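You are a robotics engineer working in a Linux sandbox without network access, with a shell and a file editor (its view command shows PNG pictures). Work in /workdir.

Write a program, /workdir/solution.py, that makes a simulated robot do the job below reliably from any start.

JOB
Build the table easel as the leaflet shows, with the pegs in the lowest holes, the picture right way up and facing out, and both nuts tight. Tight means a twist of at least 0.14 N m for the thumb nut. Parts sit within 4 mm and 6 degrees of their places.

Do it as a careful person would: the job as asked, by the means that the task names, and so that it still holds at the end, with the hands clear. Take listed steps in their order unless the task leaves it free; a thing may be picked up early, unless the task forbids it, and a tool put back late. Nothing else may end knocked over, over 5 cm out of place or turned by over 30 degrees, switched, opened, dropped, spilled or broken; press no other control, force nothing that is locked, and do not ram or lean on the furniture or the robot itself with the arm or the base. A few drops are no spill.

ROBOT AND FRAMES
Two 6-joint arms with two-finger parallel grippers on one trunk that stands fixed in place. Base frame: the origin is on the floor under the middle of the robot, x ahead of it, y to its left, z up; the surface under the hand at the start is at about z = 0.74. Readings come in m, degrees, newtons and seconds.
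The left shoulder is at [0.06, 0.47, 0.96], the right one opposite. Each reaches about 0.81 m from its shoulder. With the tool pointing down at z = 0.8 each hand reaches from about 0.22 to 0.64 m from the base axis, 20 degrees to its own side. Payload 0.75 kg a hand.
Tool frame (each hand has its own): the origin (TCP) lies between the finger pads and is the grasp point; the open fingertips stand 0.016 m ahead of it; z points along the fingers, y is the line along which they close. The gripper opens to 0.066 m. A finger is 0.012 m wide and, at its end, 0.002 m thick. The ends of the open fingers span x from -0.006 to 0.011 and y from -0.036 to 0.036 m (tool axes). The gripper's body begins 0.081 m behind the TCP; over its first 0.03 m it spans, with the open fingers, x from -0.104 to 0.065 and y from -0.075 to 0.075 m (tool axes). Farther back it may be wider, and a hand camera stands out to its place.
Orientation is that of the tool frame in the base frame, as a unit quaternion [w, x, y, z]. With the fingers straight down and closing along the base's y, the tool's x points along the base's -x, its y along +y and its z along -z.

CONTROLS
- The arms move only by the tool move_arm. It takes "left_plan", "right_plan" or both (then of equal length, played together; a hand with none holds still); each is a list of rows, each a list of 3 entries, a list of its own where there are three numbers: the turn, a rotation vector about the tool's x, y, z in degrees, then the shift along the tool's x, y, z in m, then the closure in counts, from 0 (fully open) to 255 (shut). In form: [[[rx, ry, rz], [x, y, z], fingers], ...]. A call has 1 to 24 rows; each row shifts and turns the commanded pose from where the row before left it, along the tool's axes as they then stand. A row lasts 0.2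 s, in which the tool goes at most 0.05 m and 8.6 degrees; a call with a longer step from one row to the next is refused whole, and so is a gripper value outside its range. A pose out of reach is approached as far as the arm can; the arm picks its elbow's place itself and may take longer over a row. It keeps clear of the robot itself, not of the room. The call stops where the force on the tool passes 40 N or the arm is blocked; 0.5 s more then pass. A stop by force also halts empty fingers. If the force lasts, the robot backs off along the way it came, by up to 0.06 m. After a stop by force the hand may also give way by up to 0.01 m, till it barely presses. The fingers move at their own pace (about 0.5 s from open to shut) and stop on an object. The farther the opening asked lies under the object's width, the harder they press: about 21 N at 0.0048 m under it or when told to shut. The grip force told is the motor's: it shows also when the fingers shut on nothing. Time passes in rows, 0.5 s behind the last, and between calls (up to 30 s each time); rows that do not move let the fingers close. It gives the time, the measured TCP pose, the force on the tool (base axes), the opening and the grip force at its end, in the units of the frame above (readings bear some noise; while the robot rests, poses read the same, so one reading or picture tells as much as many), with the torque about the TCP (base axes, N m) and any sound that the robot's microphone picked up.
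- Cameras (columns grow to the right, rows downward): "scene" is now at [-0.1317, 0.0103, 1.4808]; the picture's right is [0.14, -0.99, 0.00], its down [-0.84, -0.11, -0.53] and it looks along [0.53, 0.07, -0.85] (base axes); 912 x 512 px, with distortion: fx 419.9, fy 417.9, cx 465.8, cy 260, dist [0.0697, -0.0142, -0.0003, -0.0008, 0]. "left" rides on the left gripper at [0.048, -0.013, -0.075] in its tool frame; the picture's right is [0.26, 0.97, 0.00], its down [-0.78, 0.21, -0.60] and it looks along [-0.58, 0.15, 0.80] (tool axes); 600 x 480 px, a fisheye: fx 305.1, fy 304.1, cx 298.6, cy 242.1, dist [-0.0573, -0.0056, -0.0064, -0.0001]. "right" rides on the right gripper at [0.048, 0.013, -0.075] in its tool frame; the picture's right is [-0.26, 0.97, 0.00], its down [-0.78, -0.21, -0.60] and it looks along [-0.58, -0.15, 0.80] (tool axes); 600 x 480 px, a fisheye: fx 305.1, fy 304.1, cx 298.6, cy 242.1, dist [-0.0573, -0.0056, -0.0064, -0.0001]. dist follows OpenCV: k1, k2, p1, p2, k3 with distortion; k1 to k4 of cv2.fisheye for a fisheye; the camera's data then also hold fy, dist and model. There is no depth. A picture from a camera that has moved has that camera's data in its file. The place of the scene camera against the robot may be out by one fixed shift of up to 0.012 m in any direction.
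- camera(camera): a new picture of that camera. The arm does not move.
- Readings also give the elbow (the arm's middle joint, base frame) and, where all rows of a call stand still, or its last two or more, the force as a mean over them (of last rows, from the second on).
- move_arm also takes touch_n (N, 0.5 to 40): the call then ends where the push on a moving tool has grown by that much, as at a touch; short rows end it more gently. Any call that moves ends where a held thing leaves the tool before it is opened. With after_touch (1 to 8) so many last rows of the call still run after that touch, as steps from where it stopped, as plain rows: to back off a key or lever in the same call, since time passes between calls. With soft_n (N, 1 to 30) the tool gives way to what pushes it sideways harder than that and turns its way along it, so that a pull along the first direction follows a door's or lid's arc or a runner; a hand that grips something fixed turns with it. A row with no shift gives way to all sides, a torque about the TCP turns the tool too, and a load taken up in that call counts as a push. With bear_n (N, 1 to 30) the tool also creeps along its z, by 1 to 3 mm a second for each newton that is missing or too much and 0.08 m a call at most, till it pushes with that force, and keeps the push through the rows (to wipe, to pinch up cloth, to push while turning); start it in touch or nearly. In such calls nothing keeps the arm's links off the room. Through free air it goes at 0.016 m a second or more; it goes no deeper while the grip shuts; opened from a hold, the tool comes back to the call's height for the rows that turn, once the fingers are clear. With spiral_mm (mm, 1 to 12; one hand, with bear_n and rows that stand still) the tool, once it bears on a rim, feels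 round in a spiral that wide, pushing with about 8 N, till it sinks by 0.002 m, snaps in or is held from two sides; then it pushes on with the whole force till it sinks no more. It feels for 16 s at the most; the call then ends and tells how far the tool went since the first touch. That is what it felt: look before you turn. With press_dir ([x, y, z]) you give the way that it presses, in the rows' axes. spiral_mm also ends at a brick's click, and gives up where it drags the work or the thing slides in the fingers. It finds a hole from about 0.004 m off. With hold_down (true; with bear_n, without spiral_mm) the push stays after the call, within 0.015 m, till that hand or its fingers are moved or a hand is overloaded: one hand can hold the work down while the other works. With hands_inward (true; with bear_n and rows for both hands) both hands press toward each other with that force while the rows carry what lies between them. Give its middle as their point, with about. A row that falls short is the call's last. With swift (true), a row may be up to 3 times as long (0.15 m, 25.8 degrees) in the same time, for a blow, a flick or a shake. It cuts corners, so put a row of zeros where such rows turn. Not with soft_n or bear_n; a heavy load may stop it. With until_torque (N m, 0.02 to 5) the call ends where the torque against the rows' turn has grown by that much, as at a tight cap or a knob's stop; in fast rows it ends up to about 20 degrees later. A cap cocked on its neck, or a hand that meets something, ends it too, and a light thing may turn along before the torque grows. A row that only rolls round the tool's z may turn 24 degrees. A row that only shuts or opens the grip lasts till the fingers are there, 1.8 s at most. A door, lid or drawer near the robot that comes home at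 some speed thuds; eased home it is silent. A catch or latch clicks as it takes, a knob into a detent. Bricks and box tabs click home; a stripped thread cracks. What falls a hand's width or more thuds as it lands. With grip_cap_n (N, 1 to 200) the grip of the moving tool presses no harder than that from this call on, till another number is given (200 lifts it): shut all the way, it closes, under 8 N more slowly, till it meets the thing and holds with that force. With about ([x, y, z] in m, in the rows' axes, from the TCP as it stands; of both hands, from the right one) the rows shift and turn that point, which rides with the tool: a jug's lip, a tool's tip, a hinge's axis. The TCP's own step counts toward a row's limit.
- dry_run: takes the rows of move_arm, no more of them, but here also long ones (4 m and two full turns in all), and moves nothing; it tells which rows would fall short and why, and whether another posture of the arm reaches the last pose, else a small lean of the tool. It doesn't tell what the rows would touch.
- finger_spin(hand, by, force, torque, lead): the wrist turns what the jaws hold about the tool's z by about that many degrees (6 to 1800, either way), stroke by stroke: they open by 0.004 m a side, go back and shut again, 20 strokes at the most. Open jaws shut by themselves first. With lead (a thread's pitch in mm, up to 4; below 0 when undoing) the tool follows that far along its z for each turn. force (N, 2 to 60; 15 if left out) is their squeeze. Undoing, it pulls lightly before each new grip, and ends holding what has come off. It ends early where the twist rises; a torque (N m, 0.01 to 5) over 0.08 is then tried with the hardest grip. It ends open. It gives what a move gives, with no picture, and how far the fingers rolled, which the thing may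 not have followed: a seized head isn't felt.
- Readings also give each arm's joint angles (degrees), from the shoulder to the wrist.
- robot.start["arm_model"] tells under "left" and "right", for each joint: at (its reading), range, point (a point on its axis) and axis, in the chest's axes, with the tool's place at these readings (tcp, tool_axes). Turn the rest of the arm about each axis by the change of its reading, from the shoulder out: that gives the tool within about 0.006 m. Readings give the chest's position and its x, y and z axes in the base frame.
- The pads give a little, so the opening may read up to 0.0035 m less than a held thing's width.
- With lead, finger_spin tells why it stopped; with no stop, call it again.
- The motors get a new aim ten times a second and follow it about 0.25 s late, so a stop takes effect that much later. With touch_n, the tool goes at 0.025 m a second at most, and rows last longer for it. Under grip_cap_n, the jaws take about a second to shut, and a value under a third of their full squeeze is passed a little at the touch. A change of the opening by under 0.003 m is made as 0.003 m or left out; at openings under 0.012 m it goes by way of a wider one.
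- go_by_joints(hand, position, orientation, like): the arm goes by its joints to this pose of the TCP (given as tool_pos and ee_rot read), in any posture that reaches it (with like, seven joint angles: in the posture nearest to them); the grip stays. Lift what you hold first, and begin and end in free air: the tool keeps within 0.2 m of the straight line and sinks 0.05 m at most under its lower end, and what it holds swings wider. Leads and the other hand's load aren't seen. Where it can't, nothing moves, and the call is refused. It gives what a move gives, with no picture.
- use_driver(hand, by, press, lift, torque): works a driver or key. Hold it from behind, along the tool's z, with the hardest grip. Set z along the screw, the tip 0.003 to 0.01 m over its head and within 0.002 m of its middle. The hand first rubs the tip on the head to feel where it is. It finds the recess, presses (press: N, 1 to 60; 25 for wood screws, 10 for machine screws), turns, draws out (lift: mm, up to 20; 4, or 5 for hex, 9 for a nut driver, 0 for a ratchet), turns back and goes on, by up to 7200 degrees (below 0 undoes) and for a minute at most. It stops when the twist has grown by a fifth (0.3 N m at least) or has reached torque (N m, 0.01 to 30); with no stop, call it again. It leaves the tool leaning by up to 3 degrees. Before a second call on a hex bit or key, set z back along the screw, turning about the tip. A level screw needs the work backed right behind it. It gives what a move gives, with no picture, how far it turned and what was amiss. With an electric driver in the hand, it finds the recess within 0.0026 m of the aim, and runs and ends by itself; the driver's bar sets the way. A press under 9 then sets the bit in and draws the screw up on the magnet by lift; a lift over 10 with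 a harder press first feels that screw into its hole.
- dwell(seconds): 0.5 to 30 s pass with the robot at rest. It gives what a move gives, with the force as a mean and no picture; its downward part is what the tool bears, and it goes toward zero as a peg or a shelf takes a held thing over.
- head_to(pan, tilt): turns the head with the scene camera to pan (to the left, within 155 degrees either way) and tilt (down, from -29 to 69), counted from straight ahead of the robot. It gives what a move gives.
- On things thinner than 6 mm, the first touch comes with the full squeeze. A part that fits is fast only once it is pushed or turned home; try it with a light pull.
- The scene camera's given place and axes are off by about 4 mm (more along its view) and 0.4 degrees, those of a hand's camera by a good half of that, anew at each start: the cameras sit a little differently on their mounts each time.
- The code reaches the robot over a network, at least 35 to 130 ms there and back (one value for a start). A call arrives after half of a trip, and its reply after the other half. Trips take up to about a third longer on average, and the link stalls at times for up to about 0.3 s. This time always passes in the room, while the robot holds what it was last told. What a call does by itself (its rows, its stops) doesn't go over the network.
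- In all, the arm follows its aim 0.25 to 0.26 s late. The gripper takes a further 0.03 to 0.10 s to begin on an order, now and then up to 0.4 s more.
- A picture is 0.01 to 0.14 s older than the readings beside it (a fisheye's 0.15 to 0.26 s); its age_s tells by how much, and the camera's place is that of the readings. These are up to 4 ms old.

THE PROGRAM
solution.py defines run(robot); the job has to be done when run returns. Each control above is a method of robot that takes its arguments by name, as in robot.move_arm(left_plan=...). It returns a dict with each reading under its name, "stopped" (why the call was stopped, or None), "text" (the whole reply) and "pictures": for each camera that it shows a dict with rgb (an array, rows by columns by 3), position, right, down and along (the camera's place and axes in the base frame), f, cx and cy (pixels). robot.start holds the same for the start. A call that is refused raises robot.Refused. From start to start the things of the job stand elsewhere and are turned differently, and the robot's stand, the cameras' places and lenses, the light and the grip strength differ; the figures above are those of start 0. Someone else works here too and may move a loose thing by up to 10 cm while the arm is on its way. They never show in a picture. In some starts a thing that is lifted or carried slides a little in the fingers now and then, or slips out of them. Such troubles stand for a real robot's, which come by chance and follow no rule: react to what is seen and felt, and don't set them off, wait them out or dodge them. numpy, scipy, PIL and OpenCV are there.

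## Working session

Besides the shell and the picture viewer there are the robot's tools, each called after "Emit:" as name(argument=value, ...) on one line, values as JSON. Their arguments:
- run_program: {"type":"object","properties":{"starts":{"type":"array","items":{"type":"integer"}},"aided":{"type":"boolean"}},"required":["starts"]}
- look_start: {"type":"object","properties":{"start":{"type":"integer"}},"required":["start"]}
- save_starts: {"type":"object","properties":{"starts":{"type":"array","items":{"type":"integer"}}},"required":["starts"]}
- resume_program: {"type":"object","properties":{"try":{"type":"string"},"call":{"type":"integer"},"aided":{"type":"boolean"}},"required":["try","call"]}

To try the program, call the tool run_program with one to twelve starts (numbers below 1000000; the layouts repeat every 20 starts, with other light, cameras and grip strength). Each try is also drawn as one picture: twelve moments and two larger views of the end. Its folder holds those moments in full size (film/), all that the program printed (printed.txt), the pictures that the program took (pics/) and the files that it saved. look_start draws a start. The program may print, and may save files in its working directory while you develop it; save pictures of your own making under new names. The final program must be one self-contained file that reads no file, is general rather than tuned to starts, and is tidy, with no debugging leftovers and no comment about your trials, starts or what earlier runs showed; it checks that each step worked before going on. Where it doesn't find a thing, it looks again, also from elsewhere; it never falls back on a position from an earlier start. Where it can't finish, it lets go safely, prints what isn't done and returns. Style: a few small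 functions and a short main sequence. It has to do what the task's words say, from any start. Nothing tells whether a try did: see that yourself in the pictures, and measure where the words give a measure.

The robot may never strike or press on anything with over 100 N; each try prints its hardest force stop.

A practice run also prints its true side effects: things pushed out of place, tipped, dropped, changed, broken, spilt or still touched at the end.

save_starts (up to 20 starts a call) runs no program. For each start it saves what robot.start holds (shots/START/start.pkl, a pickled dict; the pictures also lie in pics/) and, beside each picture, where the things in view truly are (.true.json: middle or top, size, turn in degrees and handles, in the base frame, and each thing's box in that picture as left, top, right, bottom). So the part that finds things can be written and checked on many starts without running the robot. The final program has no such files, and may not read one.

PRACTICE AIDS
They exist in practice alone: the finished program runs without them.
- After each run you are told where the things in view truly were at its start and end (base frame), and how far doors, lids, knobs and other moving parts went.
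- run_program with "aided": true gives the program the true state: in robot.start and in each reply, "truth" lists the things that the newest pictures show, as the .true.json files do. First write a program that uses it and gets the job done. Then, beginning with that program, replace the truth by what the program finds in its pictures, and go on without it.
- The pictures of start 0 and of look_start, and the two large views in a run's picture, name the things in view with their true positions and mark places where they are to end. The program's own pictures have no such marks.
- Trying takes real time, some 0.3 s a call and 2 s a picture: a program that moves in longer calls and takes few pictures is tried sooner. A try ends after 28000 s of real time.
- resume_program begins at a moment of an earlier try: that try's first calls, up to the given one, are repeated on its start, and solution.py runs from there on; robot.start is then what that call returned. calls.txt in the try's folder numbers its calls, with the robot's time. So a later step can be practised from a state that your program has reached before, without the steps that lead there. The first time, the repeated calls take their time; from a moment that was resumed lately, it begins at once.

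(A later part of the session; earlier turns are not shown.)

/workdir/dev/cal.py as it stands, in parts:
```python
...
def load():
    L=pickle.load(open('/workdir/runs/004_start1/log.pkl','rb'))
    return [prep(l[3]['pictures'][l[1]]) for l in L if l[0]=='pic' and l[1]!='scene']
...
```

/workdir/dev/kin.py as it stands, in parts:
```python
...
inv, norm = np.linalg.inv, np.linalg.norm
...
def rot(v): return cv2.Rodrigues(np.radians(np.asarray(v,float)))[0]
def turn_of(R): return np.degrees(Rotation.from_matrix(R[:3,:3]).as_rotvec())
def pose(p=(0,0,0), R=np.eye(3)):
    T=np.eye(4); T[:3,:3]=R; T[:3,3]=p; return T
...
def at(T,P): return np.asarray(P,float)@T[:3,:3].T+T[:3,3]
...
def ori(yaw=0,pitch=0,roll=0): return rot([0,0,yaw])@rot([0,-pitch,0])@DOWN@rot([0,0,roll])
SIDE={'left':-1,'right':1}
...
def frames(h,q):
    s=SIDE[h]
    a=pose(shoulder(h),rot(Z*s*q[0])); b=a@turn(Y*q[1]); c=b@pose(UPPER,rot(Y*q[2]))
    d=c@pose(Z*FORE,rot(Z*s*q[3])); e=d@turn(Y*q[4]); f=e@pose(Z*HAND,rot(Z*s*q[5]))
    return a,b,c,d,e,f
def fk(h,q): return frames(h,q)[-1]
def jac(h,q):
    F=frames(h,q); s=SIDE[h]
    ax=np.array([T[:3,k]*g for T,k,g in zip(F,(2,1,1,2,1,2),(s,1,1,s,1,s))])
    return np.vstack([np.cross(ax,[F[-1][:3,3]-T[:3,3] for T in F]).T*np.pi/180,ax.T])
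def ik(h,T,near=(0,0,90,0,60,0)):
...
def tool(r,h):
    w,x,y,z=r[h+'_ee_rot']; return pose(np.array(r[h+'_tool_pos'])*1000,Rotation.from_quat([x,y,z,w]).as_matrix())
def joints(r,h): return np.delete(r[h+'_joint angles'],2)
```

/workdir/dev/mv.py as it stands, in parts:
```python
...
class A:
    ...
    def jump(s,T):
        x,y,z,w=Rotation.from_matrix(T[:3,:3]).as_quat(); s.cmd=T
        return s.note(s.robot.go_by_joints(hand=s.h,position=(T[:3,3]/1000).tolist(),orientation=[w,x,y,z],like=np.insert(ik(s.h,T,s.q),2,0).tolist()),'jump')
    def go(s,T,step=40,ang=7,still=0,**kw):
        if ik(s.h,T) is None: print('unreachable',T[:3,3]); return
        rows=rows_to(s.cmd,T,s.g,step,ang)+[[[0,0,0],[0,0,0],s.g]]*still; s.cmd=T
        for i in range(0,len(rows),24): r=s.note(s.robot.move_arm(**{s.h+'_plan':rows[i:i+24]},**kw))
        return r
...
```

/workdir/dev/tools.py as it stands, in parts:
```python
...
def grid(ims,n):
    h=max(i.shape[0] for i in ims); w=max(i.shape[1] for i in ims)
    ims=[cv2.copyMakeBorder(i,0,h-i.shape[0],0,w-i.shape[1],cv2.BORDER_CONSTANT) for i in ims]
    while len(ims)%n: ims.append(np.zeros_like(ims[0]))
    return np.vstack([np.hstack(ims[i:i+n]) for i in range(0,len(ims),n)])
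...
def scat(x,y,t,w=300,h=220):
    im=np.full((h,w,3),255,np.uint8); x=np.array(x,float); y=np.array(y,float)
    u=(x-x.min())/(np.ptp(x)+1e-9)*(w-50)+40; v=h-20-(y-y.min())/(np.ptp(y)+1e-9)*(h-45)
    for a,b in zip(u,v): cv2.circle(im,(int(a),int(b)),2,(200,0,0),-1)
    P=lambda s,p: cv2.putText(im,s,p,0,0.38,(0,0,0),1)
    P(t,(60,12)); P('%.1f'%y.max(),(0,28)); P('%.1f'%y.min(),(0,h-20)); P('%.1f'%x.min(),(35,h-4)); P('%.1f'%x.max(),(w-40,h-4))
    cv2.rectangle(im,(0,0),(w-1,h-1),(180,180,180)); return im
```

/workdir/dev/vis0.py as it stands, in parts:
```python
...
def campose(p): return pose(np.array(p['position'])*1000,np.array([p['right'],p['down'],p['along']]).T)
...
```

```bash
cd /workdir/dev; cat > f2.py <<'E'
from kin import *
np.set_printoptions(precision=2,suppress=True,linewidth=200)
O,LOG=pickle.load(open('../runs/008_start1/log.pkl','rb')); h='left'
T0=tool(O[0][2],h); q0=ik(h,T0)
for k,qc,r in O:
    T=tool(r,h); q=ik(h,T,joints(r,h)); C=fk(h,qc)
    print(k.ljust(6),('%5.1f '*3)%tuple(T[:3,3]-T0[:3,3]),'|',('%5.2f '*6)%tuple(q-q0),'|',('%5.2f '*6)%tuple(q-qc) if k in('j2','slow') else '')
E
python f2.py
```

```text
dwell    0.0   0.0   0.0  |  0.00  0.00  0.00  0.00  0.00  0.00  | 
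dwell    0.1  -0.2   0.1  |  0.01  0.03 -0.07  0.01  0.04 -0.01  | 
dwell    0.2  -0.3   0.0  | -0.03  0.02  0.03  0.12 -0.21 -0.21  | 
dwell    0.2  -0.6   0.1  | -0.01  0.05 -0.04  0.11 -0.17 -0.18  | 
dwell    0.3  -0.7   0.1  | -0.01  0.07 -0.07  0.12 -0.15 -0.20  | 
dwell    0.3  -0.8   0.1  | -0.00  0.08 -0.10  0.11 -0.14 -0.18  | 
dwell    0.4  -1.1   0.3  |  0.02  0.11 -0.19  0.13 -0.08 -0.19  | 
dwell    0.4  -1.2   0.3  |  0.02  0.13 -0.21  0.12 -0.07 -0.18  | 
dwell    0.5  -1.3   0.2  |  0.00  0.15 -0.21  0.23 -0.13 -0.43  | 
dwell    0.5  -1.4   0.2  |  0.01  0.16 -0.23  0.22 -0.12 -0.42  | 
still    0.5  -1.5   0.1  |  0.02  0.18 -0.24  0.20 -0.13 -0.40  | 
still    0.5  -1.5   0.1  |  0.02  0.18 -0.24  0.20 -0.13 -0.40  | 
still    0.5  -1.6   0.0  |  0.03  0.20 -0.26  0.19 -0.14 -0.37  | 
still    0.5  -1.6   0.0  |  0.03  0.20 -0.26  0.19 -0.14 -0.37  | 
still    0.4  -1.8  -0.2  |  0.10  0.27 -0.35 -0.09  0.02 -0.07  | 
still    0.4  -1.8  -0.2  |  0.10  0.27 -0.35 -0.09  0.02 -0.07  | 
still    0.4  -1.9  -0.3  |  0.11  0.29 -0.36 -0.10  0.02 -0.04  | 
still    0.4  -1.9  -0.3  |  0.11  0.29 -0.36 -0.10  0.02 -0.04  | 
still    0.4  -1.9  -0.4  |  0.11  0.30 -0.36 -0.11  0.00 -0.03  | 
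still    0.4  -2.0  -0.5  |  0.12  0.32 -0.37 -0.13 -0.01 -0.01  | 
still    0.4  -2.0  -0.5  |  0.12  0.32 -0.37 -0.13 -0.01 -0.01  | 
still    0.4  -2.0  -0.6  |  0.10  0.28 -0.20 -0.17 -0.33  0.01  | 
still    0.3  -2.1  -0.7  |  0.11  0.29 -0.19 -0.21 -0.34  0.06  | 
still    0.3  -2.1  -0.7  |  0.14  0.33 -0.32 -0.19 -0.09  0.03  | 
still    0.3  -2.0  -0.7  |  0.13  0.32 -0.30 -0.18 -0.10  0.01  | 
still9   0.3  -2.1  -0.9  |  0.14  0.35 -0.31 -0.21 -0.12  0.05  | 
still9   0.3  -2.1  -1.1  |  0.14  0.36 -0.30 -0.23 -0.15  0.07  | 
still9   0.3  -2.2  -1.2  |  0.14  0.39 -0.31 -0.25 -0.16  0.09  | 
still9   0.3  -2.2  -1.4  |  0.14  0.40 -0.29 -0.27 -0.19  0.12  | 
still9   0.3  -2.2  -1.5  |  0.14  0.41 -0.29 -0.28 -0.21  0.13  | 
still9   0.3  -2.2  -1.7  |  0.08  0.41 -0.23  0.06 -0.35 -0.29  | 
still9   0.3  -2.1  -2.0  |  0.09  0.46 -0.32  0.05 -0.16 -0.30  | 
still9   0.2  -2.2  -2.2  |  0.11  0.48 -0.31  0.00 -0.19 -0.24  | 
still9   0.2  -2.2  -2.3  |  0.12  0.50 -0.33  0.01 -0.14 -0.20  | 
still9   0.2  -2.2  -2.5  |  0.12  0.52 -0.32 -0.01 -0.17 -0.18  | 
j2       0.2  -2.2  -2.5  |  0.12  0.52 -0.32 -0.01 -0.17 -0.18  | -0.05  1.00 -0.03  0.33  0.38 -0.04 
j2       0.0  -2.2  -2.6  |  0.14  0.51 -0.28 -0.06 -0.20 -0.12  | -0.03  0.99 -0.04  0.28  0.35  0.02 
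j2       0.0  -2.2  -2.8  |  0.14  0.53 -0.26 -0.08 -0.23 -0.10  | -0.03  1.00 -0.09  0.26  0.32  0.04 
j2      -0.3  -1.1  -4.3  |  0.14  0.55 -0.06 -0.43 -0.22  0.19  | -0.03  1.03  0.05 -0.09  0.33  0.33 
j2      -0.5  -0.7  -4.8  |  0.13  0.53  0.09 -0.49 -0.34  0.25  | -0.04  1.00  0.15 -0.15  0.21  0.39 
j2      -0.7  -0.9  -5.0  |  0.16  0.55  0.10 -0.56 -0.36  0.35  | -0.01  1.02  0.09 -0.22  0.19  0.49 
j2      -1.6  -0.2  -6.5  |  0.17  0.52  0.42 -0.58 -0.56  0.42  |  0.00  1.00  0.35 -0.24 -0.01  0.56 
j2      -1.7  -0.1  -6.7  |  0.17  0.52  0.47 -0.62 -0.61  0.46  |  0.01  0.99  0.34 -0.28 -0.06  0.60 
j2      -1.9   0.3  -7.5  |  0.10  0.53  0.58 -0.20 -0.70  0.12  | -0.07  1.01  0.39  0.14 -0.15  0.25 
j2      -2.0   0.3  -7.6  |  0.11  0.53  0.60 -0.23 -0.72  0.15  | -0.06  1.01  0.35  0.11 -0.17  0.29 
j2      -2.0   0.4  -7.6  |  0.10  0.52  0.62 -0.22 -0.73  0.14  | -0.07  0.99  0.31  0.12 -0.18  0.28 
j2      -2.0   0.5  -7.7  |  0.09  0.51  0.65 -0.22 -0.75  0.14  | -0.08  0.99  0.28  0.12 -0.20  0.28 
j2      -2.1   0.6  -7.9  |  0.09  0.55  0.56 -0.12 -0.55 -0.08  | -0.07  1.03  0.14  0.22 -0.01  0.06 
j2      -2.3   1.0  -8.4  |  0.06  0.55  0.63  0.08 -0.55 -0.27  | -0.11  1.02  0.15  0.42  0.00 -0.13 
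j2      -3.1   1.6  -9.5  |  0.15  0.51  0.92 -0.50 -0.69  0.43  | -0.02  0.98  0.38 -0.16 -0.14  0.57 
j2      -3.2   1.6  -9.6  |  0.12  0.54  0.83 -0.14 -0.52  0.02  | -0.05  1.01  0.22  0.20  0.03  0.15 
j2      -3.3   1.7  -9.7  |  0.12  0.52  0.87 -0.16 -0.55  0.04  | -0.05  1.00  0.20  0.18  0.00  0.18 
j2      -3.7   3.1 -11.7  |  0.11  0.55  1.18 -0.57 -0.65  0.38  | -0.06  1.03  0.45 -0.23 -0.10  0.52 
j2      -4.4   2.9 -11.9  |  0.09  0.53  1.20  0.10 -0.62 -0.78  | -0.08  1.01  0.41  0.44 -0.07 -0.64 
j2      -4.4   3.0 -12.0  |  0.08  0.53  1.23  0.10 -0.64 -0.78  | -0.09  1.01  0.38  0.44 -0.10 -0.64 
j2      -4.4   3.1 -12.1  |  0.12  0.55  1.20 -0.15 -0.56 -0.56  | -0.05  1.02  0.30  0.19 -0.01 -0.43 
j2      -4.5   3.3 -12.2  |  0.11  0.52  1.27 -0.16 -0.60 -0.55  | -0.06  1.00  0.30  0.18 -0.05 -0.41 
j2      -4.5   3.4 -12.4  |  0.10  0.53  1.30 -0.18 -0.64 -0.54  | -0.07  1.00  0.27  0.16 -0.09 -0.40 
j2      -4.7   3.7 -12.6  |  0.10  0.49  1.41 -0.21 -0.70 -0.50  | -0.07  0.96  0.32  0.13 -0.15 -0.37 
j2      -5.1   4.2 -13.5  |  0.07  0.49  1.56 -0.09 -0.77 -0.61  | -0.10  0.97  0.41  0.25 -0.23 -0.47 
j4      -5.6   4.0 -13.7  |  0.07  0.52  1.45  0.41 -0.54 -1.15  | 
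j4      -5.6   4.1 -13.8  |  0.07  0.52  1.47  0.40 -0.56 -1.15  | 
j4      -5.6   4.2 -13.9  |  0.08  0.53  1.47  0.30 -0.53 -0.90  | 
j4      -5.8   5.3 -14.6  |  0.04  0.52  1.51  0.33 -0.26 -0.68  | 
j4      -5.8   5.4 -14.6  |  0.03  0.51  1.53  0.33 -0.27 -0.70  | 
j4      -5.8   5.4 -14.6  |  0.03  0.51  1.53  0.33 -0.27 -0.70  | 
j4      -5.8   5.8 -14.9  |  0.06  0.51  1.59 -0.02 -0.24 -0.28  | 
j4      -5.9   5.9 -15.0  |  0.06  0.49  1.63 -0.04 -0.27 -0.25  | 
j4      -5.9   5.9 -15.1  |  0.06  0.50  1.64 -0.05 -0.28 -0.24  | 
j4      -5.9   6.0 -15.1  |  0.05  0.49  1.66 -0.04 -0.29 -0.26  | 
j4      -6.4   6.1 -15.5  |  0.03  0.50  1.62  0.44 -0.12 -0.80  | 
j4      -6.3   6.1 -15.5  |  0.02  0.52  1.60  0.46 -0.12 -0.82  | 
j4      -6.3   6.2 -15.6  |  0.01  0.51  1.63  0.46 -0.14 -0.83  | 
j4      -6.2   8.2 -16.3  |  0.02  0.51  1.57 -0.14  0.56 -0.63  | 
j4      -6.8   8.3 -16.9  | -0.02  0.52  1.61  0.42  0.58 -1.10  | 
j4      -6.8   8.3 -16.9  |  0.01  0.50  1.69  0.18  0.45 -0.87  | 
j4      -6.8   8.3 -16.8  |  0.01  0.49  1.69  0.19  0.47 -0.88  | 
j4      -6.8   8.3 -16.8  |  0.01  0.49  1.69  0.19  0.47 -0.88  | 
j4      -6.8   8.4 -16.9  | -0.00  0.49  1.71  0.19  0.44 -0.88  | 
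j4      -6.7   8.5 -17.0  | -0.05  0.51  1.64  0.44  0.55 -1.14  | 
j4      -6.6   8.6 -16.9  | -0.07  0.50  1.64  0.47  0.56 -1.19  | 
j4      -6.6   8.6 -16.9  | -0.07  0.50  1.64  0.47  0.56 -1.19  | 
j4      -7.0   9.0 -17.5  | -0.16  0.55  1.54  1.31  0.88 -2.16  | 
j4      -7.0   9.2 -17.5  | -0.18  0.52  1.58  1.32  0.86 -2.18  | 
j4      -6.9   9.2 -17.5  | -0.19  0.53  1.56  1.34  0.86 -2.21  | 
j0      -6.9   9.3 -17.5  | -0.11  0.52  1.62  0.77  0.83 -1.57  | 
j0      -6.7   9.4 -17.5  | -0.19  0.53  1.58  1.17  0.85 -1.86  | 
j0      -6.8   9.3 -17.5  | -0.11  0.56  1.50  0.83  1.02 -1.38  | 
j0      -7.3   8.9 -17.5  | -0.02  0.56  1.50  0.72  1.04 -1.21  | 
j0      -7.8   8.4 -17.1  |  0.05  0.48  1.62  0.62  0.83 -1.07  | 
j0      -7.8   8.5 -17.2  |  0.04  0.47  1.65  0.62  0.80 -1.08  | 
j0      -9.3   7.6 -17.5  |  0.25  0.48  1.66  0.52  0.92 -0.80  | 
j0      -9.3   7.6 -17.5  |  0.25  0.48  1.66  0.52  0.92 -0.80  | 
j0      -9.4   7.5 -17.5  |  0.32  0.48  1.68  0.14  0.90 -0.54  | 
j0     -10.0   6.9 -17.5  |  0.45  0.48  1.71 -0.17  0.86 -0.55  | 
j0     -10.1   6.9 -17.5  |  0.44  0.49  1.64  0.06  0.99 -0.75  | 
j0     -10.2   6.9 -17.5  |  0.45  0.48  1.66  0.04  0.98 -0.73  | 
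j0     -11.4   6.0 -17.5  |  0.65  0.47  1.68 -0.22  1.03 -0.33  | 
j0     -11.9   5.6 -17.3  |  0.81  0.45  1.70 -0.77  1.06  0.25  | 
j0     -13.3   4.9 -17.8  |  0.85  0.45  1.75  0.04  1.03 -0.57  | 
j0     -13.4   4.8 -17.9  |  0.80  0.46  1.72  0.47  1.04 -0.95  | 
j0     -13.5   4.9 -18.0  |  0.80  0.45  1.76  0.45  1.01 -0.93  | 
j0     -13.6   4.9 -18.1  |  0.81  0.45  1.78  0.43  0.99 -0.89  | 
j0     -14.4   4.3 -18.1  |  0.94  0.44  1.79  0.26  1.02 -0.63  | 
j0     -14.5   4.3 -18.2  |  1.02  0.44  1.85 -0.23  0.99 -0.16  | 
j0     -15.2   3.5 -18.2  |  1.10  0.47  1.77  0.07  1.06 -0.33  | 
j0     -17.0   4.0 -19.3  |  1.13  0.44  1.84  0.83  1.41 -1.38  | 
j0     -17.0   3.9 -19.2  |  1.14  0.44  1.81  0.83  1.43 -1.38  | 
j0     -17.4   3.5 -19.1  |  1.23  0.44  1.79  0.65  1.47 -1.05  | 
j0     -18.0   2.9 -19.1  |  1.26  0.43  1.84  0.93  1.34 -1.48  | 
slow   -18.5   2.0 -18.7  |  1.45  0.45  1.74  0.48  1.45 -1.07  | -0.22  0.83  0.52  0.91  0.66 -1.04 
slow   -18.4   1.6 -18.5  |  1.45  0.44  1.79  0.46  1.22 -1.08  | -0.22  0.73  0.50  1.00  0.59 -1.16 
slow   -18.1   1.1 -18.3  |  1.48  0.49  1.71  0.27  1.18 -0.88  | -0.19  0.69  0.35  0.90  0.70 -1.08 
slow   -18.0   0.9 -18.2  |  1.48  0.47  1.78  0.16  0.98 -0.66  | -0.19  0.58  0.35  0.90  0.65 -0.96 
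slow   -18.1   0.6 -17.8  |  1.50  0.39  1.95  0.00  0.63 -0.62  | -0.17  0.40  0.45  0.84  0.46 -1.03 
slow   -17.9   0.4 -17.9  |  1.47  0.46  1.80  0.26  0.77 -0.87  | -0.19  0.39  0.23  1.20  0.76 -1.40 
slow   -17.4  -0.3 -18.0  |  1.48  0.54  1.83  0.02  0.41 -0.66  | -0.19  0.37  0.19  1.07  0.55 -1.31 
slow   -17.2  -0.2 -18.8  |  1.45  0.62  1.87 -0.02  0.28 -0.64  | -0.22  0.36  0.16  1.14  0.58 -1.40 
slow   -17.2  -0.4 -19.0  |  1.49  0.64  1.92 -0.30  0.14 -0.35  | -0.18  0.29  0.15  0.97  0.59 -1.24 
slow   -17.0  -0.7 -19.1  |  1.52  0.69  1.91 -0.54  0.03 -0.12  | -0.15  0.24  0.07  0.83  0.63 -1.12 
slow   -17.1  -0.9 -20.9  |  1.46  0.87  2.00 -0.17 -0.27 -0.57  | -0.21  0.32  0.09  1.31  0.48 -1.69 
slow   -17.0  -0.7 -22.3  |  1.50  1.02  2.04 -0.62 -0.33 -0.00  | -0.17  0.38  0.06  0.98  0.58 -1.25 
slow   -16.9  -0.7 -23.7  |  1.46  1.19  2.03 -0.49 -0.41 -0.12  | -0.21  0.45 -0.01  1.23  0.65 -1.49 
slow   -16.5  -1.5 -23.8  |  1.45  1.29  1.96 -0.40 -0.64 -0.33  | -0.22  0.45 -0.14  1.43  0.58 -1.82 
slow   -16.4  -1.4 -25.3  |  1.49  1.46  1.98 -0.86 -0.70  0.26  | -0.18  0.53 -0.18  1.08  0.67 -1.36 
slow   -16.3  -1.4 -25.5  |  1.46  1.45  2.11 -0.89 -0.97  0.30  | -0.21  0.42 -0.12  1.17  0.55 -1.45 
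slow   -15.7  -1.7 -27.0  |  1.42  1.69  2.07 -0.98 -1.21  0.33  | -0.25  0.56 -0.22  1.20  0.47 -1.55 
slow   -15.7  -1.8 -28.1  |  1.43  1.82  2.08 -1.09 -1.31  0.49  | -0.24  0.59 -0.27  1.21  0.52 -1.51 
slow   -16.0  -2.0 -29.0  |  1.48  1.90  2.14 -1.25 -1.43  0.71  | -0.19  0.57 -0.27  1.17  0.54 -1.44 
slow   -16.0  -1.9 -30.6  |  1.49  2.09  2.13 -1.39 -1.44  0.84  | -0.18  0.66 -0.35  1.15  0.69 -1.43 
touch  -15.7  -2.3 -31.9  |  1.43  2.27  2.14 -1.17 -1.76  0.50  | 
touch  -15.7  -2.4 -33.1  |  1.44  2.42  2.16 -1.29 -1.87  0.68  | 
touch  -15.3  -2.5 -34.3  |  1.40  2.58  2.17 -1.37 -2.09  0.71  | 
touch  -15.1  -3.0 -34.2  |  1.40  2.61  2.16 -1.39 -2.26  0.74  | 
touch  -15.1  -2.7 -35.7  |  1.42  2.75  2.25 -1.79 -2.40  1.13  | 
touch  -14.9  -2.6 -35.9  |  1.41  2.78  2.26 -1.89 -2.43  1.31  | 
touch  -14.9  -2.7 -37.0  |  1.43  2.88  2.37 -2.20 -2.71  1.53  | 
touch  -14.8  -2.8 -37.5  |  1.42  2.96  2.36 -2.25 -2.77  1.57  | 
touch  -14.8  -2.7 -38.1  |  1.42  3.01  2.41 -2.32 -2.87  1.64  | 
touch  -14.7  -2.7 -39.0  |  1.41  3.11  2.44 -2.41 -3.00  1.74  | 
touch  -14.7  -3.0 -40.0  |  1.43  3.25  2.43 -2.55 -3.12  1.91  | 
touch  -14.9  -2.6 -40.4  |  1.45  3.23  2.58 -2.88 -3.22  2.44  | 
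pic    -15.0  -2.5 -40.7  |  1.45  3.24  2.63 -2.93 -3.28  2.51  | 
pic    -15.1  -2.4 -41.0  |  1.46  3.25  2.69 -2.99 -3.34  2.57  | 
pic    -15.2  -2.3 -41.3  |  1.42  3.27  2.65 -2.61 -3.27  2.09  | 
pic    -15.4  -1.9 -41.7  |  1.40  3.25  2.79 -2.69 -3.38  2.17  | 
pic    -15.5  -1.9 -41.9  |  1.42  3.26  2.82 -2.73 -3.41  2.22  | 
pic    -15.6  -1.8 -42.2  |  1.42  3.27  2.87 -2.79 -3.47  2.28  | 
```

```bash
cd /workdir/dev; cat >> f2.py <<'E'
from vis0 import campose
M=pose([47.98,-13.24,-75.26],rot([-31.19,-23.98,72.35]))
print()
for l in LOG:
    if l[0]=='pic':
        p=l[3]['pictures']['left']; T=campose(p)@inv(M); T[:3,:3]=Rotation.from_matrix(T[:3,:3]).as_matrix(); print(T[:3,3]-T0[:3,3],ik(h,T)-q0, joints(l[2],h), p['position'],p['along'],p['age_s'])
print(O[-1][2]['text'])
S=[pickle.load(open('../shots/%d/start.pkl'%i,'rb')) for i in range(20)]
for h in SIDE:
    Ms=[inv(tool(s,h))@campose(s['pictures'][h]) for s in S]
    print(h,np.mean([m[:3,3] for m in Ms],0),np.std([m[:3,3] for m in Ms],0),np.mean([turn_of(m) for m in Ms],0),np.std([turn_of(m) for m in Ms],0))
    print(np.array([tool(s,h)[:3,3] for s in S]).T.round())
E
python f2.py | tail -42
```

```text
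pic    -15.2  -2.3 -41.3  |  1.42  3.27  2.65 -2.61 -3.27  2.09  | 
pic    -15.4  -1.9 -41.7  |  1.40  3.25  2.79 -2.69 -3.38  2.17  | 
pic    -15.5  -1.9 -41.9  |  1.42  3.26  2.82 -2.73 -3.41  2.22  | 
pic    -15.6  -1.8 -42.2  |  1.42  3.27  2.87 -2.79 -3.47  2.28  | 

[-15.15  -2.73 -40.69] [ 1.48  3.26  2.57 -2.88 -3.2   2.39] [ 51.6  23.9 100.3 -18.9  21.2  25.5] [0.34 0.11 0.91] [ 0.81 -0.5  -0.3 ] 0.18
[-15.27  -2.63 -41.03] [ 1.49  3.28  2.6  -2.88 -3.22  2.4 ] [ 51.6  23.9 100.3 -18.9  21.2  25.5] [0.34 0.11 0.91] [ 0.81 -0.5  -0.3 ] 0.18
[-15.39  -2.53 -41.27] [ 1.49  3.28  2.63 -2.89 -3.23  2.4 ] [ 51.6  23.9 100.3 -18.9  21.2  25.5] [0.34 0.11 0.91] [ 0.81 -0.5  -0.3 ] 0.18
[-15.4   -2.21 -41.72] [ 1.46  3.3   2.7  -2.84 -3.28  2.35] [ 51.6  23.9 100.3 -18.9  21.2  25.5] [0.34 0.11 0.91] [ 0.81 -0.5  -0.3 ] 0.18
[-15.41  -2.21 -41.96] [ 1.46  3.33  2.69 -2.83 -3.28  2.34] [ 51.6  23.9 100.4 -18.9  21.2  25.5] [0.34 0.11 0.91] [ 0.81 -0.5  -0.3 ] 0.179
[-15.53  -2.11 -42.19] [ 1.46  3.33  2.72 -2.83 -3.29  2.34] [ 51.6  23.9 100.4 -19.   21.2  25.5] [0.34 0.11 0.91] [ 0.81 -0.5  -0.31] 0.179
t: 155.2
left_tool_pos: [0.4133, 0.0621, 0.8796]
left_ee_rot: [0.293, 0.338, 0.888, -0.103]
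left_contact_force: [0.5, -0.2, 2.9]
left_mean force: [0.01, -0.3, 3.45]
left_wrist_torque: [0.12, 0.12, 0.07]
left_grip_width: 0.0659
left_grip_force: 0.1
left_joint angles: [51.6, 23.9, 0.0, 100.4, -19.0, 21.2, 25.5]
left_elbow: [0.1689, 0.332, 1.21]
right_tool_pos: [0.2991, -0.4798, 0.9964]
right_ee_rot: [-0.006, 0.001, 1.0, 0.0]
right_contact_force: [-0.5, 0.4, 0.4]
right_mean force: [0.17, 0.09, -0.07]
right_wrist_torque: [0.03, 0.03, -0.01]
right_grip_width: 0.0659
right_grip_force: 0.1
right_joint angles: [-2.3, -20.8, 0.0, 123.4, 0.0, 78.2, -2.3]
right_elbow: [0.0087, -0.468, 1.2619]
left joints allow a turn about the tool's z of: [200.0, -150.0]
chest position: [-0.0001, 0.0001, 0.96]
chest axes: [[1.0, 0.0, 0.0], [0.0, 1.0, 0.0], [0.0, 0.0, 1.0]]
head pan, tilt: [11.6, 58.6]
left [ 47.73 -12.76 -75.09] [0.64 0.62 0.12] [-31.16 -23.96  72.42] [0.06 0.06 0.05]
[[ 391.  355.  269.  303.  327.  361.  394.  316.  461.  352.  328.  375.  307.  359.  290.  314.  305.  304.  327.  404.]
 [ 316.  221.  110.  184.  262.  212.  236.  161.  388.  226.  345.  186.  177.  216.  341.  163.  179.  183.  136.  364.]
 [1080. 1000. 1083. 1089. 1101. 1039. 1016. 1077. 1033. 1066. 1003. 1024. 1086. 1022. 1035. 1039. 1075. 1080. 1041. 1043.]]
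right [ 47.69  12.65 -74.49] [0.45 0.53 0.24] [-25.67 -33.38 100.79] [0.07 0.08 0.04]
[[ 354.  385.  327.  329.  343.  266.  332.  335.  290.  331.  352.  386.  284.  282.  354.  330.  344.  343.  342.  351.]
 [  -1. -161. -136. -130.  -84. -115. -124. -114.  -15. -126.  -38. -160.  -57.  -68.    8. -129.  -85.  -84.  -90.  -46.]
 [ 972.  974. 1041.  996.  974. 1087. 1002. 1020. 1052. 1013.  973.  974. 1046. 1062.  970. 1030. 1005.  972. 1005.  995.]]
```

```bash
cd /workdir/dev; cat > f3.py <<'E'
from kin import *
from tools import *
np.set_printoptions(precision=2,suppress=True,linewidth=200)
def grav(h,q):
    F=frames(h,q); s=SIDE[h]
    ax=[T[:3,k]*g for T,k,g in zip(F,(2,1,1,2,1,2),(s,1,1,s,1,s))]
    M=[(1,.8,at(F[1],(20,0,200))),(2,.65,at(F[2],(0,0,170))),(4,.75,at(F[5],(0,0,-115)))]
    return np.array([sum(m*9.81e-3*np.cross(p-F[j][:3,3],-Z)@ax[j] for k,m,p in M if k>=j) for j in range(6)])
ims=[]
for run in ('006_start1','003_start0','004_start1'):
  try: L=pickle.load(open('../runs/%s/log.pkl'%run,'rb'))
  except Exception as e: print(run,e); continue
  for h in SIDE:
    d=[l for l in L if l[0]=='move' and l[1]==h]
    if len(d)<15: continue
    Q=np.array([joints(l[3],h) for l in d]); C=np.array([ik(h,l[2],q) for l,q in zip(d,Q)]); G=np.array([grav(h,q) for q in Q])
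    way=[]
    for i,l in enumerate(d):
        A=d[i-1][2]; B=l[2]; P=pose(B[:3,3]*.9+A[:3,3]*.1,B[:3,:3]@rot(turn_of(inv(B)@A)*.1)); way.append(C[i]-ik(h,P,Q[i]))
    way=np.array(way); E=C-Q
    for j in range(6):
        ok=(np.abs(way[:,j])>.35)&(np.abs(E[:,j])<4); w=np.sign(way[ok,j]); A=np.c_[G[ok,j],w,w*np.abs(G[ok,j]),w*0+1]
        x=np.linalg.solve(A.T@A+np.eye(4)*.01,A.T@E[ok,j]); print(run,h,j,ok.sum(),x,'res %.2f'%(A@x-E[ok,j]).std(),'G',G[:,j].min().round(2),G[:,j].max().round(2))
        if run[2]=='6': ims.append(scat(G[ok,j],E[ok,j],'%s J%d'%(h,j+1),300,260))
cv2.imwrite('../v/a.png',grid(ims,6))
E
python f3.py
```

```text
006_start1 left 0 60 [0.   0.16 0.   0.03] res 0.18 G 0.0 0.0
006_start1 left 1 37 [-0.23  0.4   0.11  0.14] res 0.45 G 2.01 8.32
006_start1 left 2 48 [-0.12 -0.46  0.26 -0.02] res 0.42 G 2.4 3.48
006_start1 left 3 62 [-0.76  0.2   0.18 -0.06] res 0.26 G -0.35 0.36
006_start1 left 4 56 [-1.22  0.37 -0.19 -0.08] res 0.35 G -0.19 0.33
006_start1 left 5 69 [0.   0.28 0.   0.18] res 0.31 G 0.0 0.0
006_start1 right 0 53 [0.   0.19 0.   0.04] res 0.17 G 0.0 0.0
006_start1 right 1 41 [-0.08  0.25  0.13 -0.74] res 0.52 G 2.17 7.7
006_start1 right 2 47 [-1.02 -1.74  0.69  2.75] res 0.44 G 2.75 3.43
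006_start1 right 3 55 [-0.28  0.19  0.34 -0.03] res 0.18 G -0.35 0.3
006_start1 right 4 52 [0.9  0.39 0.91 0.04] res 0.55 G -0.13 0.28
006_start1 right 5 64 [0.   0.22 0.   0.14] res 0.29 G 0.0 0.0Traceback (most recent call last):
  File "/workdir/dev/f3.py", line 14, in <module>
    d=[l for l in L if l[0]=='move' and l[1]==h]
                       ~^^^
KeyError: 0
```

View /workdir/v/a.png

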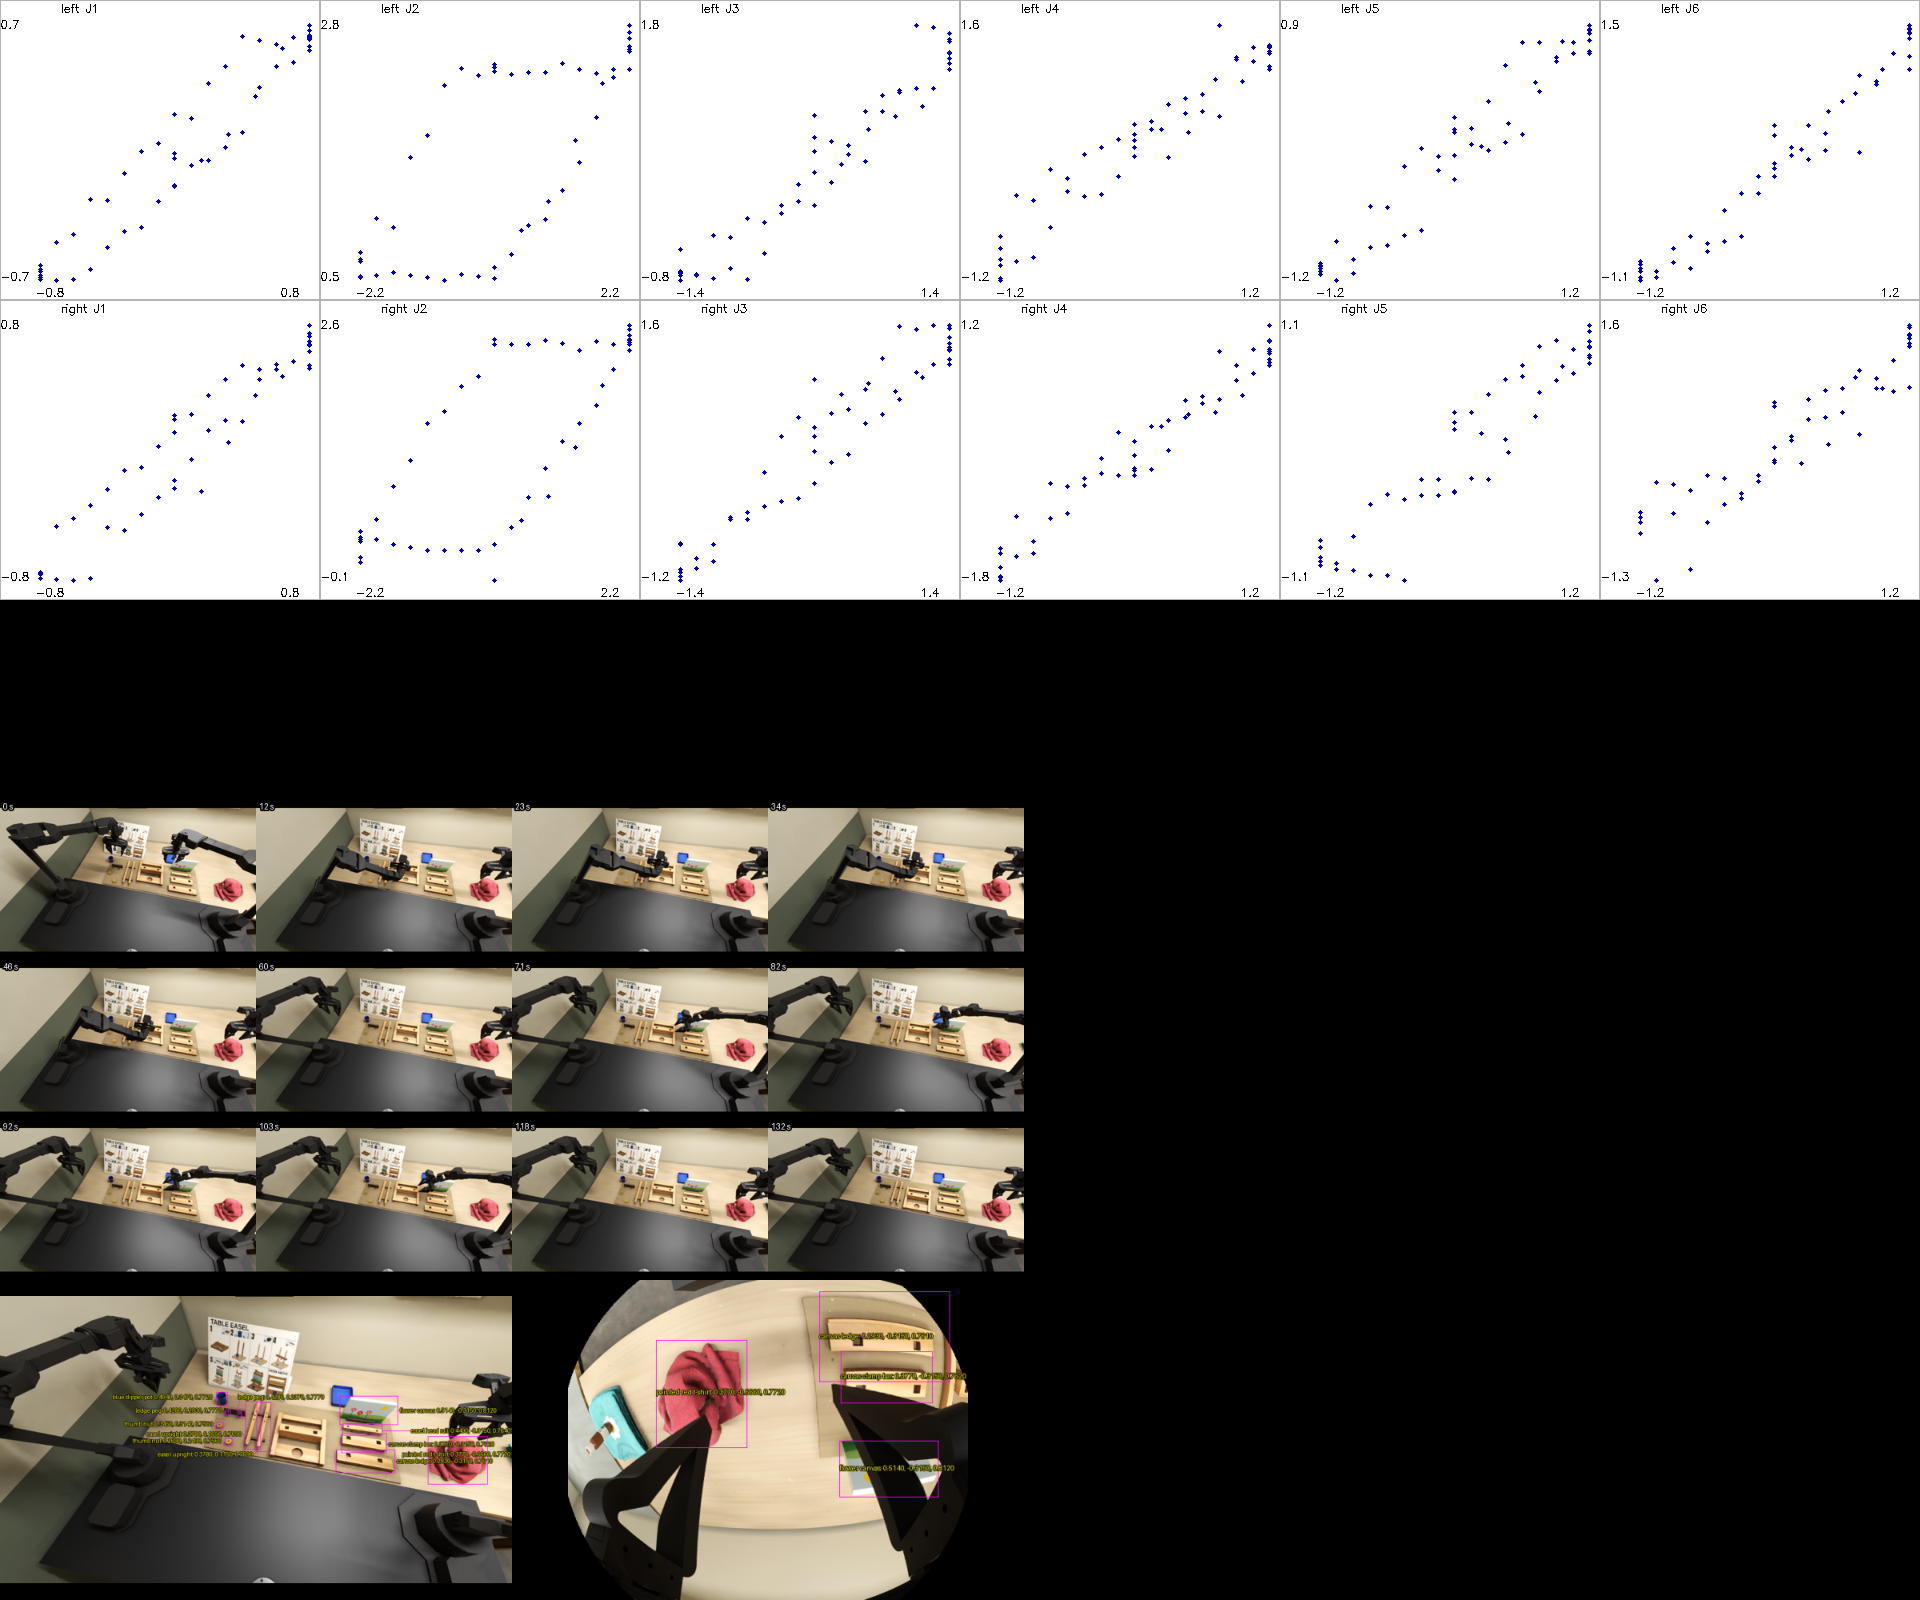

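```bash
cd /workdir/dev; cat > f4.py <<'E'
from kin import *
np.set_printoptions(precision=2,suppress=True,linewidth=200)
O,LOG=pickle.load(open('../runs/008_start1/log.pkl','rb')); h='left'
for k,j in (('j2',2),('j4',4),('j0',0),('slow',1),('slow',2),('slow',4)):
    o=[x for x in O if x[0]==k]
    print(k,j,' '.join('%.1f'%joints(x[2],h)[j] for x in o)); print('  cmd',o[0][1][j].round(2),o[-1][1][j].round(2))
    tq=[(jac(h,joints(x[2],h))*np.array([180/np.pi/1000]*3+[1]*3)[:,None]).T@np.r_[x[2]['left_contact_force'],x[2]['left_wrist_torque']] for x in o]
    print('  tq',' '.join('%.2f'%t[j] for t in tq))
O=pickle.load(open('../runs/007_start1/log.pkl','rb'))
for h in SIDE:
    o=[x for x in O if x[0]==h]; E=np.array([x[1]-joints(x[2],h) for x in o])
    tq=np.array([(jac(h,joints(x[2],h))*np.array([180/np.pi/1000]*3+[1]*3)[:,None]).T@np.r_[x[2][h+'_contact_force'],x[2][h+'_wrist_torque']] for x in o])
    for j in range(6):
        p=np.polyfit(E[:,j],tq[:,j],1); print(h,j,p,'res',(np.polyval(p,E[:,j])-tq[:,j]).std().round(2),'range',np.percentile(E[:,j],[10,90]),np.percentile(tq[:,j],[10,90]))
    for j in (2,3,4,5): print(' '.join('%.1f'%e for e in E[:,j]))
E
python f4.py
```

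```text
j2 2 97.3 97.3 97.3 97.6 97.7 97.7 98.0 98.0 98.2 98.2 98.2 98.2 98.2 98.3 98.5 98.5 98.5 98.8 98.8 98.9 98.9 98.9 98.9 99.0 99.1
  cmd 97.34 98.78
  tq 0.55 -0.73 -1.24 -2.00 -1.84 -1.82 -2.12 -1.63 -0.43 -0.04 -0.32 -1.09 -1.13 -1.27 -0.38 -0.85 -1.18 -1.80 0.15 -0.84 -1.11 -1.30 -1.35 -1.80 -1.70
j4 4 23.9 23.9 24.0 24.2 24.2 24.2 24.3 24.3 24.3 24.3 24.3 24.4 24.4 24.9 25.1 25.1 25.1 25.1 25.1 25.1 25.1 25.1 25.3 25.4 25.4
  cmd 23.98 25.42
  tq -0.43 -0.43 -0.48 0.01 -0.26 0.10 -0.94 -0.12 -0.17 -0.91 -0.16 -0.31 -0.57 0.31 0.55 0.22 0.37 -0.38 -0.35 -0.08 -0.03 -0.34 0.56 0.20 -0.18
j0 0 50.0 50.0 50.1 50.1 50.2 50.2 50.4 50.4 50.5 50.6 50.6 50.6 50.8 50.9 51.0 51.0 51.0 51.0 51.1 51.1 51.3 51.3 51.3 51.4 51.5
  cmd 50.38 51.82
  tq 0.26 -0.33 -0.43 -0.76 -0.45 0.06 -0.57 -0.24 -0.35 -0.26 -0.72 0.22 -0.26 -0.16 0.54 0.08 0.09 -0.26 -0.41 -0.32 -0.16 0.10 0.31 -0.34 -0.10
slow 1 21.0 21.0 21.0 21.1 21.1 21.1 21.1 21.2 21.3 21.3 21.5 21.6 21.8 21.9 22.1 22.1 22.3 22.4 22.5 22.7
  cmd 20.23 22.05
  tq -0.24 0.02 -0.04 -0.62 -0.18 -1.29 -0.46 -0.32 -1.34 -1.41 -1.89 -1.11 -1.38 -1.66 -1.40 -1.21 -1.57 -1.18 -1.66 -1.12
slow 2 99.4 99.4 99.4 99.4 99.5 99.5 99.5 99.5 99.5 99.6 99.6 99.6 99.6 99.6 99.6 99.7 99.7 99.7 99.7 99.8
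  cmd 98.85 100.11
  tq -0.28 -0.23 0.07 0.06 0.09 -0.20 0.30 0.61 -0.70 -0.70 -0.91 0.23 0.19 -1.17 -0.14 -0.63 -0.91 -0.46 -0.80 -0.10
slow 4 25.9 25.8 25.6 25.5 25.3 25.2 24.9 24.8 24.7 24.5 24.3 24.3 24.2 23.9 23.8 23.7 23.4 23.2 23.1 23.0
  cmd 25.26 22.34
  tq 0.05 0.06 0.25 0.27 0.27 0.29 0.29 0.59 0.06 -0.03 0.02 0.43 0.45 -0.22 0.27 0.07 -0.05 0.09 0.05 0.30
left 0 [-1.38  0.07] res 0.73 range [-0.17  0.23] [-0.92  1.01]
left 1 [-1.62 -1.99] res 0.32 range [-2.8  -0.22] [-1.68  2.55]
left 2 [-2.42 -0.64] res 0.63 range [-0.66  0.04] [-1.09  1.4 ]
left 3 [-1.28 -0.35] res 0.37 range [-0.64  0.01] [-0.52  0.72]
left 4 [ 0.99 -0.36] res 0.59 range [-0.05  0.54] [-0.94  0.75]
left 5 [-0.05  0.  ] res 0.03 range [-0.12  0.27] [-0.03  0.04]
-0.5 -0.2 -0.2 -0.0 0.2 -0.4 -0.5 -0.7 -0.3 -0.5 -0.3 -0.2 -0.4 -0.3 -0.4 -0.5 -0.4 -0.5 -0.5 -0.6 -0.6 -0.7 -0.7 -0.7 -0.7 -0.5 -0.3 -0.1 0.0 0.0 -0.3 -0.1 -0.1 -0.2 -0.0 0.2 -0.2 -0.1 -0.0 0.1 0.1 0.0 0.0 0.0 -0.1 -0.2 -0.9 -0.8 -0.2 -0.2 -0.9 -0.8
-0.5 -0.2 0.0 -0.3 -0.1 0.1 -0.2 -0.4 -0.8 -0.2 -0.4 -0.5 -0.6 -0.6 -0.4 -0.5 -0.7 -0.6 -0.8 -0.6 -0.8 -0.2 -0.2 -0.2 -0.2 -0.1 0.1 -0.3 -0.3 -0.2 -0.0 -0.2 -0.3 -0.2 -0.1 -0.3 -0.1 0.0 -0.4 -0.4 -0.2 -0.2 -0.2 -0.2 -0.1 -0.1 -0.4 -0.4 0.1 0.1 -0.2 -0.1
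0.3 0.5 0.4 0.3 0.3 0.5 0.4 0.2 0.1 -0.1 -0.1 0.0 0.1 -0.1 0.1 -0.1 -0.1 0.0 -0.1 0.1 -0.0 -0.1 -0.1 -0.1 0.0 0.2 0.3 0.2 0.3 0.4 0.5 0.2 0.3 0.4 0.4 0.6 0.6 0.4 0.3 0.4 0.4 0.4 0.4 0.3 0.3 0.2 -0.1 -0.1 0.5 0.5 0.0 0.1
0.0 0.1 0.0 0.0 0.1 -0.2 -0.0 0.1 0.6 0.0 0.3 0.3 0.1 0.2 0.1 0.4 0.4 0.2 0.3 0.1 0.1 -0.1 -0.1 -0.1 -0.1 0.1 -0.1 0.1 0.2 -0.0 -0.1 -0.0 0.1 -0.0 0.0 0.3 0.0 0.1 0.2 -0.1 -0.1 -0.1 -0.1 -0.1 -0.1 -0.1 -0.3 -0.2 0.2 0.1 -0.4 -0.4
right 0 [-0.8  -0.03] res 0.44 range [-0.22  0.18] [-0.52  0.37]
right 1 [-1.32 -1.26] res 0.38 range [-2.5 -0.1] [-1.2   2.18]
right 2 [-2.38 -0.35] res 0.77 range [-0.55  0.12] [-1.26  1.3 ]
right 3 [-0.33  0.08] res 0.27 range [0.2  0.66] [-0.39  0.3 ]
right 4 [-0.06 -0.1 ] res 0.41 range [-0.24  0.46] [-0.57  0.39]
right 5 [-0.08 -0.02] res 0.03 range [-0.72  0.13] [-0.05  0.05]
-0.9 -0.6 -0.4 -0.1 0.1 -0.1 -0.4 -0.5 -0.5 -0.5 -0.4 -0.3 -0.4 -0.5 -0.7 -0.7 -0.4 -0.3 -0.4 -0.3 -0.2 -0.2 -0.2 -0.2 -0.1 -0.1 -0.2 -0.3 -0.1 -0.0 0.0 0.2 0.2 0.1 0.1 0.1 -0.0 0.2 -0.1 0.1 0.1 0.1 -0.0 -0.0 -0.0 -0.0 -0.6 -0.5 0.2 0.2 -0.2 -0.1
0.6 0.3 0.4 0.5 0.7 0.1 0.6 0.3 0.2 0.4 0.5 0.4 0.4 0.2 0.1 0.2 0.4 0.5 0.5 0.6 0.6 0.7 0.7 0.8 0.8 0.3 0.5 0.2 0.2 0.4 0.4 0.6 0.6 0.7 0.7 0.4 0.2 0.6 0.4 0.4 0.3 0.3 0.3 0.3 0.3 0.4 0.3 0.3 0.5 0.5 0.5 0.6
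0.4 0.2 0.4 0.5 0.4 0.4 0.2 -0.0 -0.2 -0.0 -0.1 -0.1 -0.2 -0.0 0.1 -0.0 -0.1 -0.1 -0.2 -0.1 -0.1 -0.2 -0.2 -0.2 -0.2 0.0 0.2 0.3 0.5 0.6 0.1 0.2 0.4 0.5 0.6 0.3 -0.0 0.1 0.3 0.4 0.5 0.5 0.4 0.4 0.4 0.3 -0.4 -0.3 0.2 0.2 -0.3 -0.2
-0.0 0.2 0.3 -0.1 0.1 0.2 -0.1 -0.0 0.2 -0.3 -0.4 -0.5 -0.3 0.1 0.0 -0.0 -0.3 -0.4 -0.6 -0.6 -0.8 -0.7 -0.7 -0.7 -0.7 0.1 -0.1 0.3 0.1 -0.1 0.1 0.0 -0.1 -0.1 -0.2 -0.2 0.1 -0.4 -0.0 0.1 -0.2 -0.2 -0.2 -0.2 -0.2 -0.2 -0.5 -0.4 -0.0 -0.2 -0.8 -0.6
```

```bash
cd /workdir/dev; cat > x7.py <<'E'
def run(robot):
    L,R=A(robot,'left'),A(robot,'right')
    park={'left':pose((300,480,1000),ori()),'right':pose((300,-480,1000),ori())}
    for a in (L,R): a.jump(park[a.h])
    out=[]
    a=L; T=pose((430,60,900),ori(-10,50)); a.go(T,still=2); q0=ik(a.h,T,a.q)
    def rec(k): out.append((k,ik(a.h,a.cmd,q0),a.r))
    for i in range(12): a.go(pose((0,0,.01*(i%2)))@T,still=2); rec('tiny')
    for i in range(10):
        a.go(fk(a.h,q0-[1,4,2,2,2,2]),step=10); a.go(T,step=10,still=2); rec('AB')
    for i in range(16):
        a.go(fk(a.h,q0-[1,4,2,2,2,2]),step=10); a.go(pose((.25*i,0,0))@T,step=10,still=2); rec('ABx')
    for i in range(8):
        a.go(fk(a.h,q0-[1,4,2,2,2,2]),step=10); a.go(T,step=2,still=2); rec('ABslow')
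    for i in range(8):
        a.go(fk(a.h,q0-[1,4,2,2,2,2]),step=10); a.go(T,step=50,still=2); rec('ABfast')
    pickle.dump((out,LOG),open('log.pkl','wb'))
    for k,qc,r in out:
        h='left'; tq=(jac(h,joints(r,h))*np.array([180/np.pi/1000]*3+[1]*3)[:,None]).T@np.r_[r['left_mean force'],r['left_wrist_torque']]
        print(k.ljust(6),('%5.1f '*3)%tuple(tool(r,h)[:3,3]-fk(h,qc)[:3,3]),'|',('%5.2f '*6)%tuple(joints(r,h)-qc),'|',('%5.2f '*5)%tuple(tq[:5]))
E
cat kin.py mv.py x7.py > ../solution.py
```

```text
(no output)
```

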